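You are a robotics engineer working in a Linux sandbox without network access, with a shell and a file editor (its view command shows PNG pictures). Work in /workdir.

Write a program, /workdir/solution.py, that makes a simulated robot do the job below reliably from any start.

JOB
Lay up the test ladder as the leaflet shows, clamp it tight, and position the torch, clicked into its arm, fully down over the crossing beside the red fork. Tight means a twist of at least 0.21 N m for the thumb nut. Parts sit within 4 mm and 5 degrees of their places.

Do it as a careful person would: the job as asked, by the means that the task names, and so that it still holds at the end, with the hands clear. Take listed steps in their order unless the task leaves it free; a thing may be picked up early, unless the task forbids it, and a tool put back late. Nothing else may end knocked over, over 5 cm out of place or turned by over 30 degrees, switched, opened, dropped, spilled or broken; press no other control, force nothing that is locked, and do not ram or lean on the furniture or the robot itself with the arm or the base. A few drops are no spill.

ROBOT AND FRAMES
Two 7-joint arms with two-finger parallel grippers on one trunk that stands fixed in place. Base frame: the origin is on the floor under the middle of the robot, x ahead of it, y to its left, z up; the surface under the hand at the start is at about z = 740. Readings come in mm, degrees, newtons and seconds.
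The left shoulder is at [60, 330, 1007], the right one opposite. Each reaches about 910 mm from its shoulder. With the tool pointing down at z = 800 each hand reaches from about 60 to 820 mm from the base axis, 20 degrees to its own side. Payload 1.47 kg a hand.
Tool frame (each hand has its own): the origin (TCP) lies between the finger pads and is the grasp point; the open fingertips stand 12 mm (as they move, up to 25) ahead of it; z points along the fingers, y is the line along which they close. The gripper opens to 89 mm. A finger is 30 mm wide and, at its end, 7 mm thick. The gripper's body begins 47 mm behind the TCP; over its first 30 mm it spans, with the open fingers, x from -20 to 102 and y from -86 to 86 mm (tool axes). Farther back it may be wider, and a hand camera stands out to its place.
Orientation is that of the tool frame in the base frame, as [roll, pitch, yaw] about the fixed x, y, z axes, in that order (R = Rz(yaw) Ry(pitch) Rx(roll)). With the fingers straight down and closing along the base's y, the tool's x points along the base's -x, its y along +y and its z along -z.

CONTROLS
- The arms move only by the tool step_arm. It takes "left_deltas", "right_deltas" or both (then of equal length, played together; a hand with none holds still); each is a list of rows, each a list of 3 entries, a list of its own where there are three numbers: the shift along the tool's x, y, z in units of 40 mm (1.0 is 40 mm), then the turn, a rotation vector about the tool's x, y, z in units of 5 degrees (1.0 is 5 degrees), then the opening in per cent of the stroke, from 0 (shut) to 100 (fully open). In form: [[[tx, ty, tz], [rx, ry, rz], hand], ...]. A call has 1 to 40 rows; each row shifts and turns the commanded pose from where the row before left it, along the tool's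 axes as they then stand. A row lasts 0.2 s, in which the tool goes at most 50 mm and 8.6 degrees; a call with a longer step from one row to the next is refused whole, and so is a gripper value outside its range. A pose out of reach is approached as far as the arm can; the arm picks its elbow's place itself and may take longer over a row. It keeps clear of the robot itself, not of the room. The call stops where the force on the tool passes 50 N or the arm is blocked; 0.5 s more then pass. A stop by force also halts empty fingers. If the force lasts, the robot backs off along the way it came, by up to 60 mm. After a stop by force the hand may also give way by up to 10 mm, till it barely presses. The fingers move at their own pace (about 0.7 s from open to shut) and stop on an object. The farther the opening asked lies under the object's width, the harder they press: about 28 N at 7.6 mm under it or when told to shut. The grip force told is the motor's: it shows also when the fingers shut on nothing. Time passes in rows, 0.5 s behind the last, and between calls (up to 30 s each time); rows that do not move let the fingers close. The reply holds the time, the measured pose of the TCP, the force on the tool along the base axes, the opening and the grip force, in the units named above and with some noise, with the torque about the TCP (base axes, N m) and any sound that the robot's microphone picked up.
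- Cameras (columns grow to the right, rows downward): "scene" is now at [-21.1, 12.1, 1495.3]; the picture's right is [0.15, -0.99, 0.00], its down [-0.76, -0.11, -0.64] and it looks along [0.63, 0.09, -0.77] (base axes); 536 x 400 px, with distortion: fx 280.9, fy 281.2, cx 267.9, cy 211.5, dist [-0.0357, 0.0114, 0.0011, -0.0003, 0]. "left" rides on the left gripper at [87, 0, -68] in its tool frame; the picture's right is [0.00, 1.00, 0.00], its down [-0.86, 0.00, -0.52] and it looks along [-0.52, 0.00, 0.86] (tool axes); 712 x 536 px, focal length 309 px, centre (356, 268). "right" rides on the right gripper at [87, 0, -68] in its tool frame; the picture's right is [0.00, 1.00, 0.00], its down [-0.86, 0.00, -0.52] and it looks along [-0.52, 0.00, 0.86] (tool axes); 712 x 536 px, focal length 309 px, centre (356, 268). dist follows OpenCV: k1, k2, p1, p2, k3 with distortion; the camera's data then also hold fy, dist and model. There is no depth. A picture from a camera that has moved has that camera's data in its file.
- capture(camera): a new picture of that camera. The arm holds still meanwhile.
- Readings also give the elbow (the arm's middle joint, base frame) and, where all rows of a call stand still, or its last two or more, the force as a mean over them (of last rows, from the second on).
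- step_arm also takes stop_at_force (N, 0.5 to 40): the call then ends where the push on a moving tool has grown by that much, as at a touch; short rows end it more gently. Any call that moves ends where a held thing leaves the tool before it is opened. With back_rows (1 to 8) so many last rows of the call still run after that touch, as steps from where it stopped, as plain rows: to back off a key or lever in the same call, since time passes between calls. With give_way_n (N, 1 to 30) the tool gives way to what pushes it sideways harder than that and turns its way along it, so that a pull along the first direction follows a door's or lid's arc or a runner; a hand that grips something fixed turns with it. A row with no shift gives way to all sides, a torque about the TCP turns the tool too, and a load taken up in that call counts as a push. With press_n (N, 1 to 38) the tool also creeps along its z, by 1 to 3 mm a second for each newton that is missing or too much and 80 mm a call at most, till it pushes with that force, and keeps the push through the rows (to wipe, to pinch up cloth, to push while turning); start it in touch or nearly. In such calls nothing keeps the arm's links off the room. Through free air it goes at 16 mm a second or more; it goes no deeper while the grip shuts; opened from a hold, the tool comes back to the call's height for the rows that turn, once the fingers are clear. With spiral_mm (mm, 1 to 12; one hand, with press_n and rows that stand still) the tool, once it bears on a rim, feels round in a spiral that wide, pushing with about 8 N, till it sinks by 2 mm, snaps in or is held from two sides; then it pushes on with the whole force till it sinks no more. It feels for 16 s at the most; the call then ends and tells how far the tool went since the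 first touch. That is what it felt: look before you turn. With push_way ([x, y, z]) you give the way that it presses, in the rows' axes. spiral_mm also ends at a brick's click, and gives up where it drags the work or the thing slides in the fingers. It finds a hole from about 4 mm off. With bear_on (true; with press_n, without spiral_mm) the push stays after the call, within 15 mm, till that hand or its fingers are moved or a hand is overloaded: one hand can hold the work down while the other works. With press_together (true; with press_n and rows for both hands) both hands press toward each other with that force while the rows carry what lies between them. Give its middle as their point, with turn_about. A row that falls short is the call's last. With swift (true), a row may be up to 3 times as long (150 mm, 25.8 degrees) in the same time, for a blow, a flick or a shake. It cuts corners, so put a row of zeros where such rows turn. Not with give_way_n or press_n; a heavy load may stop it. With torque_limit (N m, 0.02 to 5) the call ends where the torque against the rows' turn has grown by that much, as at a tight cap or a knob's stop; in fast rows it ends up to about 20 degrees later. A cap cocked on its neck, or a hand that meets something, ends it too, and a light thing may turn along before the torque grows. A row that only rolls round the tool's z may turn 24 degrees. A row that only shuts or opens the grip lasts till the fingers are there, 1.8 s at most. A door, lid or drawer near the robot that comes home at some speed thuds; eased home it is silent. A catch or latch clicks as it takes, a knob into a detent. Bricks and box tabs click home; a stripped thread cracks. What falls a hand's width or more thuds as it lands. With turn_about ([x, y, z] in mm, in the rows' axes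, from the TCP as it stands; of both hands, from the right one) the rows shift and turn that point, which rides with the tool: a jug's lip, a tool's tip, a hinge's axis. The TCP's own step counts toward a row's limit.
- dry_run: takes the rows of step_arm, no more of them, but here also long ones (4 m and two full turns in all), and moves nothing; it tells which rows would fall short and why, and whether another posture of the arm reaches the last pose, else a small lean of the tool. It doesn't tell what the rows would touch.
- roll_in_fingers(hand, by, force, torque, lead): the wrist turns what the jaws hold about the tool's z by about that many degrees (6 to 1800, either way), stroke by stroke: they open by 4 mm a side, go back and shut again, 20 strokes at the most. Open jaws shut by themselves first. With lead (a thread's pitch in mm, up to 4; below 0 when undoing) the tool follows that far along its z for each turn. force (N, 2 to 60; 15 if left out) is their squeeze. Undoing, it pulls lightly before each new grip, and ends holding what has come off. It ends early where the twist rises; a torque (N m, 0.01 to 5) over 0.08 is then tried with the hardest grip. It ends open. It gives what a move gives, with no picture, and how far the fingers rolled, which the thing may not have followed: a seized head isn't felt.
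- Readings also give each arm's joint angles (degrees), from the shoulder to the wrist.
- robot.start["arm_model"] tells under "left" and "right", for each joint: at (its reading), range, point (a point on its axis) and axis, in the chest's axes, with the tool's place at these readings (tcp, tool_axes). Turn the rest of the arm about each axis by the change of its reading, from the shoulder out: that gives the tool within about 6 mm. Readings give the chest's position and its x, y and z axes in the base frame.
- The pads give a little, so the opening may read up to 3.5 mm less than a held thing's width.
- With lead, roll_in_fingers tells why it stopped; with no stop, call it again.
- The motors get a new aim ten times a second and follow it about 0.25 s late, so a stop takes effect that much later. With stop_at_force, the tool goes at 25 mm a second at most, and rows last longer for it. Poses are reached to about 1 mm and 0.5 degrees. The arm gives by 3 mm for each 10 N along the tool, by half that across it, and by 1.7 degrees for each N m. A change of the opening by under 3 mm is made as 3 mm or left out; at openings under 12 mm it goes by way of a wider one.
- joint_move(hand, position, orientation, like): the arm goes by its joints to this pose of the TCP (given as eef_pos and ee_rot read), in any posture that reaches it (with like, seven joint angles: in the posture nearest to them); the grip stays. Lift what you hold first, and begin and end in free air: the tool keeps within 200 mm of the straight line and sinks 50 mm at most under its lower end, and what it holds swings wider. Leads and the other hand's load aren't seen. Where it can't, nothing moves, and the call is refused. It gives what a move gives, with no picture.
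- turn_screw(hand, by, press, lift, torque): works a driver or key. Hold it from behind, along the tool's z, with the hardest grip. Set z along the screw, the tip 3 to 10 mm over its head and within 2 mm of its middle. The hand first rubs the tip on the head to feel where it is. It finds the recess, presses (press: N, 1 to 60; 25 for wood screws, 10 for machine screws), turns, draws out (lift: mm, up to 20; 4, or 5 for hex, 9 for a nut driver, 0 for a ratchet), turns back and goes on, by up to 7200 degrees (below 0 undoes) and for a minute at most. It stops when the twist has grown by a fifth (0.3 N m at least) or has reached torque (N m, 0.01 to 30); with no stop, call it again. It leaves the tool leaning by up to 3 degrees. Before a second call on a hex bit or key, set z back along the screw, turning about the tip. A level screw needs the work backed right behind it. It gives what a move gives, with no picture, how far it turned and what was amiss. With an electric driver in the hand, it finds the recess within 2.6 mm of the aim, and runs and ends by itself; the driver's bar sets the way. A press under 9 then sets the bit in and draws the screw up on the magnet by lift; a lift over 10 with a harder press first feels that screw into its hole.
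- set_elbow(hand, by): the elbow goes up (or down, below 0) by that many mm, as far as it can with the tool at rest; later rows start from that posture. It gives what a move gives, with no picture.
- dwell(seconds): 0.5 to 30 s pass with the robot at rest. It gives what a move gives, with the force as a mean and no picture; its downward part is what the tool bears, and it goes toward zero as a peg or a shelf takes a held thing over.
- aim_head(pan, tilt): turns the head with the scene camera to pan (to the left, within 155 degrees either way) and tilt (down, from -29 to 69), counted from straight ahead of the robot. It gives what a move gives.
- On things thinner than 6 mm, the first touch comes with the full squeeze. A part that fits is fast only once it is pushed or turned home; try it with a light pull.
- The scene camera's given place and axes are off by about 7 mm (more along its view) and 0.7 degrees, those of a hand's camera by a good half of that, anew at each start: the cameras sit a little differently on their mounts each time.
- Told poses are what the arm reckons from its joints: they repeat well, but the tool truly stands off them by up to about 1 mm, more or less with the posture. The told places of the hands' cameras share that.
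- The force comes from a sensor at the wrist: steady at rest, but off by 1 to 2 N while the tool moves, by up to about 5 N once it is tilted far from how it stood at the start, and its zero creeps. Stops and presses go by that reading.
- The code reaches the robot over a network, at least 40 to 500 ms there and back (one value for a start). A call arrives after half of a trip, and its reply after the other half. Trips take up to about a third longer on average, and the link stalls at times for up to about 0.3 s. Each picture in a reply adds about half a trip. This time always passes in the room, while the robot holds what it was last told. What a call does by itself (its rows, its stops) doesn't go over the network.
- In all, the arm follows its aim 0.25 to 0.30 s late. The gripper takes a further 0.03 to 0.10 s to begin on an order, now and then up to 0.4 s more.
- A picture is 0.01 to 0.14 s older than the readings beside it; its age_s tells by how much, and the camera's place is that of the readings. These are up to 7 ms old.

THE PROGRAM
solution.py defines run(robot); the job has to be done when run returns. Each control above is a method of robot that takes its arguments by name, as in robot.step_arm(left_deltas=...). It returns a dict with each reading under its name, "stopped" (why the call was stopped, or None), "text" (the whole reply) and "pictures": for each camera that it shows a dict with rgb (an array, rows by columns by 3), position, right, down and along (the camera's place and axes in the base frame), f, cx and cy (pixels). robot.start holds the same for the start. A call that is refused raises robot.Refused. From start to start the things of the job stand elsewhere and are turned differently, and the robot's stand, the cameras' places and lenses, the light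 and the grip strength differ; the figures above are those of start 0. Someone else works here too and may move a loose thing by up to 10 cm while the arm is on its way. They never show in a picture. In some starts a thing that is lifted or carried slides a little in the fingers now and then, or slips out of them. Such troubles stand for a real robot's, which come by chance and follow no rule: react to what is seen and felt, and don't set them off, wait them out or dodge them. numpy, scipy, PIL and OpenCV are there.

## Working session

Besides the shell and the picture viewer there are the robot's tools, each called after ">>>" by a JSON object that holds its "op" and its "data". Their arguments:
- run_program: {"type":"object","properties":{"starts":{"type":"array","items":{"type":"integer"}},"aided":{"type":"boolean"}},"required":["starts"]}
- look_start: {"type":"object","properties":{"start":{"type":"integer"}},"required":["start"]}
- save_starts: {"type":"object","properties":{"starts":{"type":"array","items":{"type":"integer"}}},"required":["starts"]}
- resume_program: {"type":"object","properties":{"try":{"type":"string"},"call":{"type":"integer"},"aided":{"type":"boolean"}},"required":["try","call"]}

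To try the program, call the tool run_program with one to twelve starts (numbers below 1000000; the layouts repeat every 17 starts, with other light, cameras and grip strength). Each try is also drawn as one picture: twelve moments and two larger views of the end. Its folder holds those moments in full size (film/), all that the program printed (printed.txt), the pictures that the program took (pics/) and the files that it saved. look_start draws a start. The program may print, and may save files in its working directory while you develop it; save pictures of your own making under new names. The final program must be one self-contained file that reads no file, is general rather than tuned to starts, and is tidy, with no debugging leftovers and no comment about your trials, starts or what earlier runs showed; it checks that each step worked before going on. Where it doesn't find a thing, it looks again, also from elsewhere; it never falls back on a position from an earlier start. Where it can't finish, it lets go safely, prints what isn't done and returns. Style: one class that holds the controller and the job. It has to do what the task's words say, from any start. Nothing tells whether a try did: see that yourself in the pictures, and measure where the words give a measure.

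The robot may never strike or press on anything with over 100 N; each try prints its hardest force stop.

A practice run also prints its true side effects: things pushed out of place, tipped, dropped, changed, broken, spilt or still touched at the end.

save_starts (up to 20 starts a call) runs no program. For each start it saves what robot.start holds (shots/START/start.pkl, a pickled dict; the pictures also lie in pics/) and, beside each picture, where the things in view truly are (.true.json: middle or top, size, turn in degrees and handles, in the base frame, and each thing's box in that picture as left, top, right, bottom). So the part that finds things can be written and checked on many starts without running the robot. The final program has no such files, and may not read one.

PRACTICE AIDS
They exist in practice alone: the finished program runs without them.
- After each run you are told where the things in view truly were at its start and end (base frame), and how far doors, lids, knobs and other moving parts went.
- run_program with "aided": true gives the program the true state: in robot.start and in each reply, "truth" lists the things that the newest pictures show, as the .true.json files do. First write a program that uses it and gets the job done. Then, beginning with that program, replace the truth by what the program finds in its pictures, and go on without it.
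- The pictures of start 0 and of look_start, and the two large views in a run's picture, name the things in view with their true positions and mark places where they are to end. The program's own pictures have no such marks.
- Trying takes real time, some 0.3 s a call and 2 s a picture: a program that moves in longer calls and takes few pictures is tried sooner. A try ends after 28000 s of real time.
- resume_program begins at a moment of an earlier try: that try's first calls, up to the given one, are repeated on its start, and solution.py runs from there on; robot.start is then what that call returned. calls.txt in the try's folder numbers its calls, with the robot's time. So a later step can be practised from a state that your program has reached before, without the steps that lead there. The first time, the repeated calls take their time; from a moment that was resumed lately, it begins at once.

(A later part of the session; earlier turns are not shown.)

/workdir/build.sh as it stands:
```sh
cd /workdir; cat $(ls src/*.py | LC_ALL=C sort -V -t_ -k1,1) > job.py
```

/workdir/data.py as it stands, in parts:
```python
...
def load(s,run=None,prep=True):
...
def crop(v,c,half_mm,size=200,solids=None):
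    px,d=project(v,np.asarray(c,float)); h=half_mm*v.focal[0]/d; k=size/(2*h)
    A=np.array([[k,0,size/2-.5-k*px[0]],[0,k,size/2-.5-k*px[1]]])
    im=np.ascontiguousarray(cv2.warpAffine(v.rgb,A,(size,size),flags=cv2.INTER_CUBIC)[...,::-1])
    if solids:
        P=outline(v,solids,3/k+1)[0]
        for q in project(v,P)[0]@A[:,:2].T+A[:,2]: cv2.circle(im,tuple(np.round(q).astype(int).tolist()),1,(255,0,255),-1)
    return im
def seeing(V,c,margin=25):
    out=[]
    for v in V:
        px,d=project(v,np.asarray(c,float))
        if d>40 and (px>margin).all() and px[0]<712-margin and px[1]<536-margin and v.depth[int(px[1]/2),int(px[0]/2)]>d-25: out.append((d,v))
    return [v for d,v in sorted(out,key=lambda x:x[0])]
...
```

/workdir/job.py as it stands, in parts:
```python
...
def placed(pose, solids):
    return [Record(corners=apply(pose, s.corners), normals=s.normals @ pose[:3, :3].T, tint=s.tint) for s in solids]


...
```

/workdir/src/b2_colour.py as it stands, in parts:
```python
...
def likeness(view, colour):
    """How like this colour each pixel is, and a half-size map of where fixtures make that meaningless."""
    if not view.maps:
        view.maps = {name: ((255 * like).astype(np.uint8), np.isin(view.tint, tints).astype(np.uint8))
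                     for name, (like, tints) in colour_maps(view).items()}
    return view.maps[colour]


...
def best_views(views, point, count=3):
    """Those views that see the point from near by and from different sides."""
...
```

View /workdir/start0/pics/000_left.png

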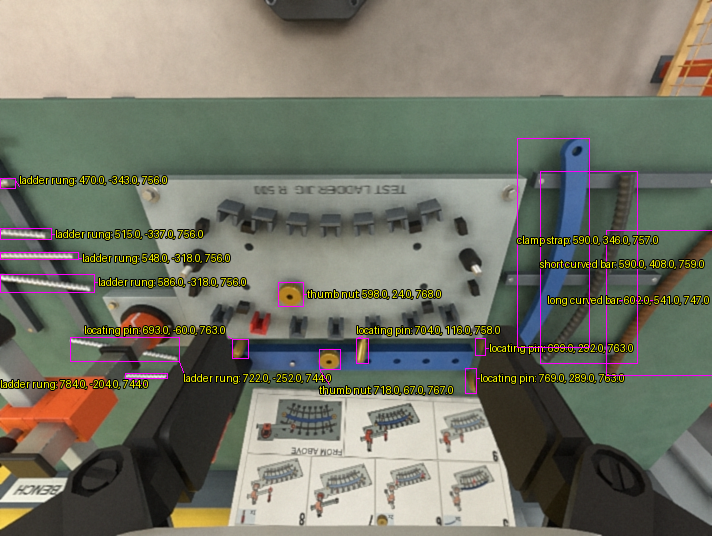

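```bash
cd /workdir; export OMP_NUM_THREADS=1 OPENBLAS_NUM_THREADS=1; sh build.sh; (python3 t7.py 0 1 2 3 4 5 6 7 8 > /tmp/a.txt 2>&1 &  python3 t7.py 9 10 11 12 13 14 15 16 > /tmp/b.txt 2>&1; wait); cat /tmp/a.txt /tmp/b.txt | cut -c1-190
```

```text
0 leaflet [237.7  64.  740.6] [-0.  -0.  -4.3] 0.45 t 4 11
   worst 6.0 lows pin:0.74 long bar:0.87 rung:0.8 strap:0.9 nut:0.68 | best rejected rung [  -7. -375.  749.] 0.42
      MISS short bar [ -4. 328. 759.] t0
      MISS rung [-124. -423.  756.] t0
      MISS rung [  -8. -398.  756.] t0
      nut [124. -13. 767.] t5 err [-1.1  0.2  5.9] tilt 174 sc 0.68
      FALSE short bar [ 10. 327. 760.] 0.82
      FALSE rung [-122. -444.  756.] 0.88
      FALSE rung [-132.   12.  759.] 0.73
1 leaflet [222.4  81.8 740.2] [ 0. -0. -1.] 0.52 t 3 10
   worst 7.7 lows pin:0.86 long bar:0.85 short bar:0.78 rung:0.78 strap:0.82 nut:0.78 | best rejected rung [ 294. -132.  747.] 0.42
      short bar [ -4. 328. 759.] t0 err [-7.6 -0.7  0.8] tilt 0 sc 0.78
      nut [ 161. -331.  748.] t0 err [ 0.1 -0.3  0.6] tilt 8 sc 0.78
      nut [ 160. -259.  748.] t0 err [ 0.  -0.5  0.6] tilt 8 sc 0.79
      MISS torch [ 141. -150.  837.] t0
2 leaflet [258.7  -6.7 740.6] [ 0.  -0.   4.4] 0.59 t 3 10
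   worst 7.3 lows pin:0.72 long bar:0.78 rung:0.89 strap:0.88 nut:0.67 | best rejected rung [ 159. -313.  744.] 0.71
      MISS short bar [ -4. 328. 759.] t0
      MISS rung [ 156. -300.  744.] t0
      nut [ 43. 250. 748.] t0 err [ 1.  -1.8  7. ] tilt 154 sc 0.67
      nut [ -9. 134. 768.] t0 err [-0.6  0.7  1. ] tilt 8 sc 0.83
      MISS torch [ 141. -150.  837.] t0
      FALSE short bar [ 20. 328. 760.] 0.80
      FALSE rung [-132.   12.  759.] 0.75
3 leaflet [218.5  78.1 741.1] [ 0.  -0.  -4.4] 0.5 t 2 10
   worst 1.9 lows pin:0.77 long bar:0.83 short bar:0.86 rung:0.86 strap:0.84 nut:0.81 | best rejected pin [ 113. -236.  757.] 0.29
      strap [ -4. 266. 757.] t0 err [-1.3  1.3  0.4] tilt 4 sc 0.84
      nut [-22. -36. 768.] t0 err [-0.2  0.6  1.3] tilt 10 sc 0.85
      nut [ 28.  60. 768.] t0 err [0.1 0.3 1.1] tilt 5 sc 0.81
      MISS torch [ 141. -151.  837.] t0
4 leaflet [254.1  49.6 740.2] [-0.   0.  -7.1] 0.52 t 3 9
   worst 6.4 lows pin:0.74 long bar:0.81 rung:0.81 strap:0.85 nut:0.79 | best rejected rung [ -25. -373.  744.] 0.45
      MISS pin [179. 444. 763.] t0
      MISS short bar [ -4. 328. 759.] t0
      nut [-19. -16. 768.] t0 err [ 0.1 -0.   1.1] tilt 6 sc 0.83
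      nut [ -93. -166.  768.] t0 err [-0.1  0.7  6.3] tilt 178 sc 0.79
      FALSE short bar [ 13. 327. 759.] 0.78
5 leaflet [264.5  34.8 741.6] [-0.1 -0.  -4.8] 0.47 t 3 10
   worst 2.8 lows pin:0.67 long bar:0.85 short bar:0.82 rung:0.81 strap:0.86 nut:0.81 | best rejected rung [-104. -372.  749.] 0.51
      nut [-58. 116. 768.] t0 err [-0.3  1.8  2.1] tilt 37 sc 0.81
6 leaflet [224.8  64.9 740.6] [ 0.  -0.  -4.9] 0.64 t 3 10
   worst 7.2 lows pin:0.62 long bar:0.8 rung:0.74 strap:0.82 nut:0.84 | best rejected rung [-100. -373.  744.] 0.46
      MISS short bar [ -4. 328. 759.] t0
      rung [-138. -396.  756.] t0 err [ 1.5 -0.1  2. ] tilt 0 sc 0.88
      nut [  -2. -135.  768.] t0 err [0.7 1.7 6.2] tilt 141 sc 0.84
      nut [-118.   11.  768.] t0 err [ 0.8 -1.   7. ] tilt 149 sc 0.86
      MISS torch [ 141. -150.  837.] t0
      FALSE short bar [ 16. 327. 760.] 0.79
7 leaflet [227.1 175.8 740.7] [  0.    0.  -11.1] 0.38 t 3 9
   worst 2.4 lows pin:0.84 rung:0.87 strap:0.88 nut:0.77 | best rejected rung [280. -47. 743.] 0.64
      MISS long bar [-14. 402. 759.] t0
      MISS short bar [ -4. 328. 759.] t0
      rung [-165. -389.  756.] t0 err [ 1.4 -0.5  1.6] tilt 0 sc 0.87
      rung [-119. -420.  756.] t0 err [1.5 0.1 1.8] tilt 0 sc 0.91
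      nut [ -49. -123.  768.] t0 err [0.8 0.2 0.9] tilt 8 sc 0.77
      nut [-69. -51. 768.] t0 err [-0.7  0.5  2. ] tilt 8 sc 0.77
      MISS torch [ 141. -150.  837.] t0
      FALSE long bar [-63. 399. 759.] 0.78
      FALSE short bar [-21. 327. 760.] 0.82
8 leaflet [263.6  99.1 740.5] [-0.  -0.   6.3] 0.46 t 3 10
   worst 3.7 lows pin:0.75 long bar:0.79 rung:0.81 strap:0.88 nut:0.7 | best rejected pin [143.  47. 779.] 0.41
      MISS pin [141.  45. 765.] t0
      MISS short bar [ -4. 328. 759.] t0
      rung [ 169. -420.  744.] t0 err [ 0.7  0.7 -2.3] tilt 0 sc 0.81
      nut [  4. -11. 768.] t0 err [-0.   0.4  1. ] tilt 5 sc 0.79
      nut [ 215. -208.  748.] t0 err [ 0.4 -0.5  3.7] tilt 173 sc 0.70
      MISS torch [ 141. -150.  837.] t0
      FALSE short bar [-19. 328. 760.] 0.75
9 leaflet [255.2  55.6 740.5] [-0.   0.   0.1] 0.15 t 4 9
   worst 2.5 lows pin:0.66 long bar:0.76 short bar:0.84 rung:0.77 strap:0.89 nut:0.76 | best rejected rung [-109. -371.  743.] 0.27
      strap [ -4. 266. 757.] t0 err [1.8 1.4 1. ] tilt 4 sc 0.89
      nut [   8. -154.  768.] t0 err [0.4 0.6 0.8] tilt 9 sc 0.76
      nut [ 25.  55. 768.] t0 err [0.6 1.2 0.9] tilt 8 sc 0.85
10 leaflet [285.7  28.7 740. ] [-0.   0.   1.3] 0.53 t 3 10
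   worst 2.2 lows pin:0.69 long bar:0.8 rung:0.9 strap:0.85 nut:0.82 | best rejected pin [ 111. -281.  757.] 0.28
      MISS short bar [ -4. 328. 759.] t0
      nut [-20. -80. 768.] t0 err [-0.5  0.6  1.2] tilt 7 sc 0.84
      nut [-30.  86. 768.] t0 err [0.  0.2 1.4] tilt 6 sc 0.82
      FALSE short bar [-15. 327. 760.] 0.78
11 leaflet [257.8 114.5 740.3] [-0.  -0.  -7.3] 0.84 t 3 10
   worst 2.3 lows pin:0.66 long bar:0.87 short bar:0.84 rung:0.88 strap:0.82 nut:0.6 | best rejected rung [ -65. -372.  745.] 0.41
      nut [ 118. -217.  753.] t45 err [ 0.4  2.2 -0.6] tilt 42 sc 0.60
      MISS torch [ 141. -151.  837.] t0
12 leaflet [271.   28.9 740.6] [0.  0.  7.1] 0.36 t 3 10
   worst 1.8 lows pin:0.67 long bar:0.63 rung:0.84 strap:0.84 nut:0.78 | best rejected rung [ -36. -373.  745.] 0.22
      MISS short bar [ -4. 327. 759.] t0
      nut [ 15.  13. 768.] t0 err [0.2 1.  1.4] tilt 5 sc 0.78
      nut [-166.  -38.  748.] t0 err [0.4 1.  1.4] tilt 8 sc 0.80
      FALSE short bar [ 25. 327. 762.] 0.74
13 leaflet [244.6 111.8 741. ] [-0.1 -0.   6.2] 0.42 t 3 10
   worst 1.6 lows pin:0.79 long bar:0.81 rung:0.87 strap:0.87 nut:0.56 torch:0.58 | best rejected pin [262. -47. 761.] 0.32
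      MISS short bar [ -3. 486. 747.] t0
      nut [ 128. -225.  748.] t0 err [ 1.  -0.2  0.6] tilt 6 sc 0.56
      nut [ 229. -200.  748.] t0 err [ 0.2 -0.1  1.3] tilt 11 sc 0.67
      torch [210.  14. 756.] t92 err [-0.5  0.2  0.2] tilt 92 sc 0.58
14 leaflet [246.  110.9 740.9] [ 0.  -0.   6.6] 0.46 t 3 8
   worst 7.5 lows pin:0.78 long bar:0.83 short bar:0.78 rung:0.84 strap:0.84 nut:0.66 | best rejected pin [ 112. -228.  757.] 0.18
      pin [-163.   90.  763.] t0 err [-0.9  1.3  1.5] tilt 2 sc 0.88
      short bar [-54. 324. 759.] t0 err [-7.4  0.4  1.2] tilt 1 sc 0.78
      MISS rung [ 197. -320.  744.] t0
      strap [ -4. 266. 757.] t0 err [0.3 2.4 0.4] tilt 1 sc 0.84
      nut [ 33. -41. 768.] t0 err [0.3 1.8 6.3] tilt 170 sc 0.82
      nut [ 75. 247. 748.] t180 err [-0.2  1.1  1.9] tilt 172 sc 0.66
      MISS torch [ 141. -151.  837.] t0
15 leaflet [255.1  57.4 740.7] [-0.  -0.   8.5] 0.54 t 3 9
   worst 2.0 lows pin:0.8 long bar:0.82 short bar:0.84 rung:0.84 strap:0.91 nut:0.63 torch:0.46 | best rejected rung [-132.   12.  759.] 0.72
      MISS pin [100. -64. 763.] t0
      nut [  -3. -124.  768.] t0 err [ 0.2 -0.1 -0.1] tilt 5 sc 0.63
      torch [140. -33. 774.] t90 err [-0.1  0.2  0.1] tilt 88 sc 0.46
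16 leaflet [278.3  66.8 740.5] [0.  0.  3.1] 0.62 t 3 9
   worst 4.0 lows pin:0.85 long bar:0.89 short bar:0.84 rung:0.69 strap:0.88 nut:0.84 | best rejected nut [  91. -136.  809.] 0.28
      rung [-199. -435.  744.] t180 err [1.9 0.3 2.5] tilt 0 sc 0.79
      rung [ -85. -334.  753.] t7 err [-0.2  0.2  4. ] tilt 6 sc 0.85
      MISS rung [  -5. -342.  754.] t7
      MISS nut [  14. -348.  754.] t57
      MISS torch [ 141. -150.  837.] t0
      FALSE rung [ -73. -372.  750.] 0.56
```

```bash
cd /workdir; cat > t8.py <<'E'
from data import *
rows=[]
for s in (0,4,8,12):
    J,V,T=load(s)
    row=[]
    for c in ([-140,315,759],[135,315,759]):
        for v in seeing(V,c)[:3]:
            row.append(crop(v,c,40,230))
    while len(row)<6: row.append(np.zeros((230,230,3),np.uint8))
    rows.append(np.hstack(row))
cv2.imwrite('v/a.png',np.vstack(rows))
E
python3 t8.py
```

```text
(no output)
```

View /workdir/v/a.png

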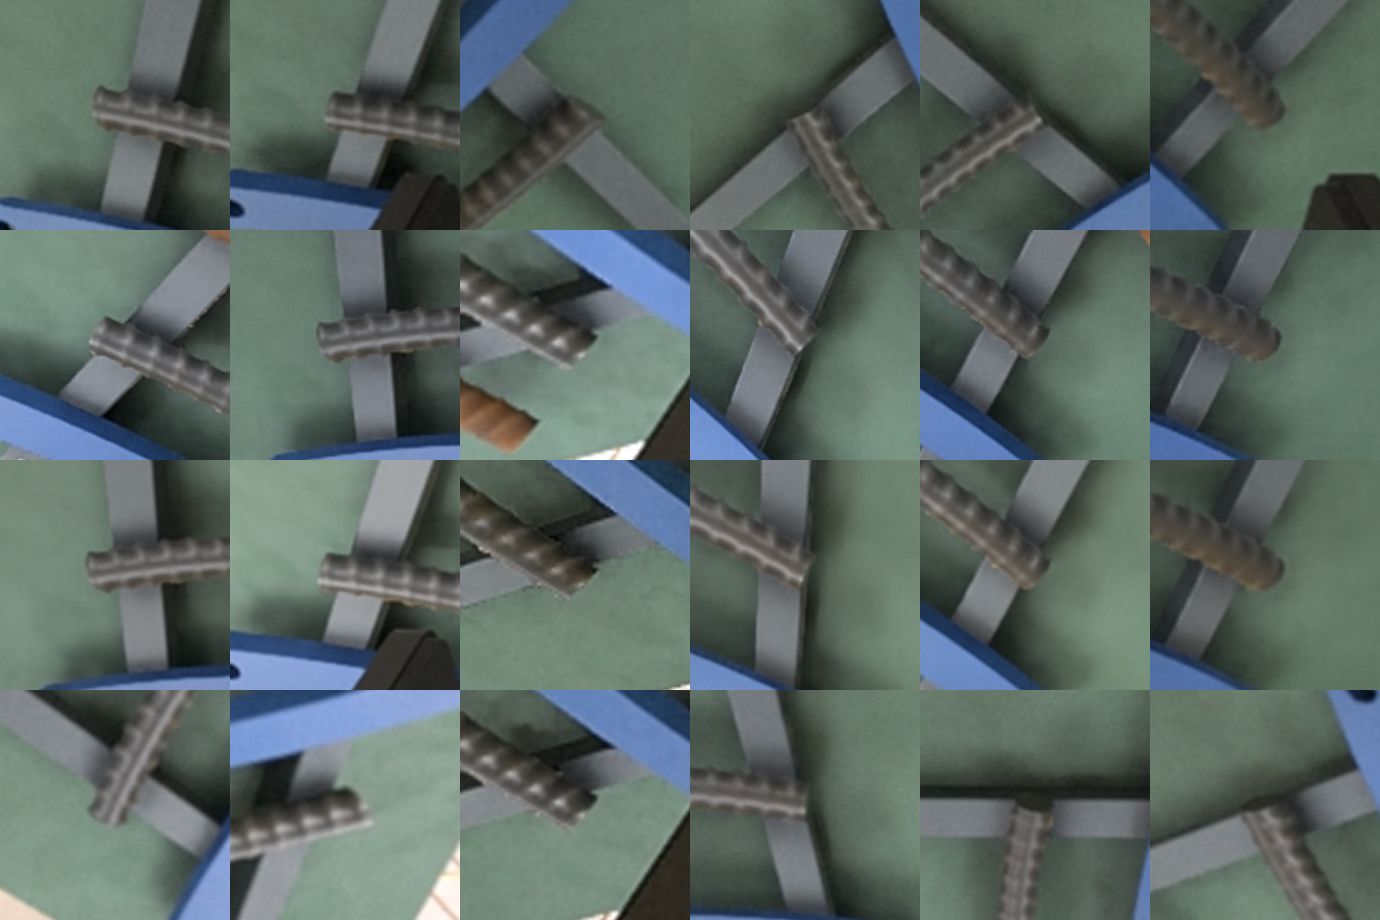

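```bash
cd /workdir; cat > t8.py <<'E'
from data import *
rows=[]
for s in (13,15,1):
    J,V,T=load(s)
    d=pickle.load(open(f'ds/p{s}.pkl','rb'))
    P=[p for n,p,sc in d['parts'] if n=='torch']; P=P[0] if P else IN_HOLDER
    c=P[:3,3]+(30*Z if s==1 else 0)
    vs=best_views(V,c+(45*Z if s==1 else 0),2)
    row=[]
    for v in vs:
        row.append(crop(v,c,90,340,placed(P,TORCH.shown)))
        w=Record(**vars(v)); w.rgb=np.dstack([likeness(v,'red')[0]]*3); row.append(crop(w,c,90,340))
    rows.append(np.hstack(row))
cv2.imwrite('v/a.png',np.vstack(rows))
E
python3 t8.py
```

```text
Traceback (most recent call last):
  File "/workdir/t8.py", line 14, in <module>
    cv2.imwrite('v/a.png',np.vstack(rows))
                          ~~~~~~~~~^^^^^^
ValueError: all the input array dimensions except for the concatenation axis must match exactly, but along dimension 1, the array at index 0 has size 1360 and the array at index 2 has size 680
```

View /workdir/v/a.png

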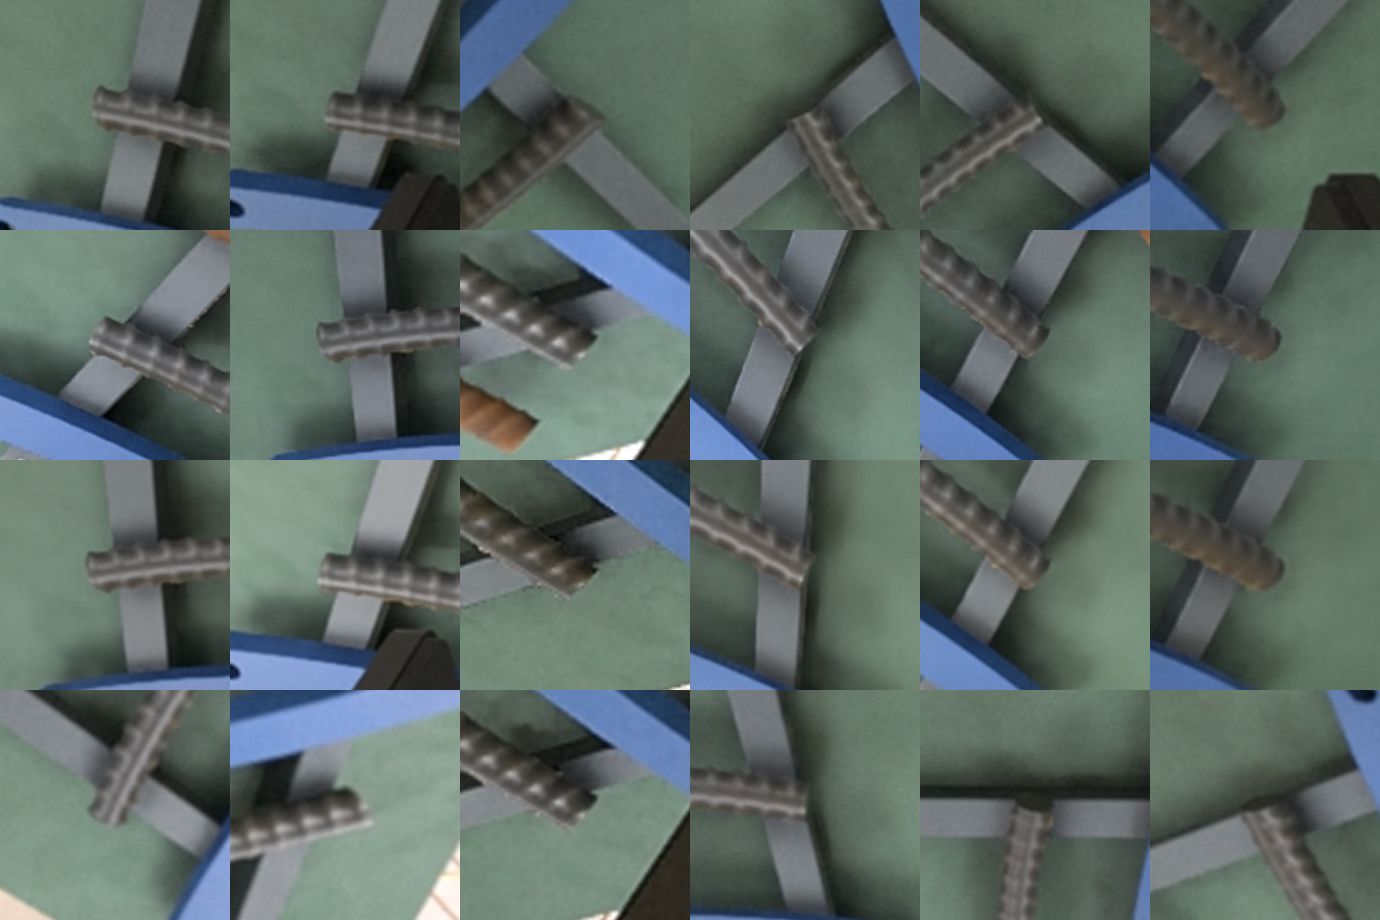

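```bash
cd /workdir; sed -i 's/for s in (13,15,1)/for s in (13,15,5)/; s/s==1 /s==5 /g; s/    rows.append(np.hstack(row))/    rows.append(np.hstack((row*2)[:4]))/' t8.py; python3 t8.py && echo ok
```

```text
ok
```

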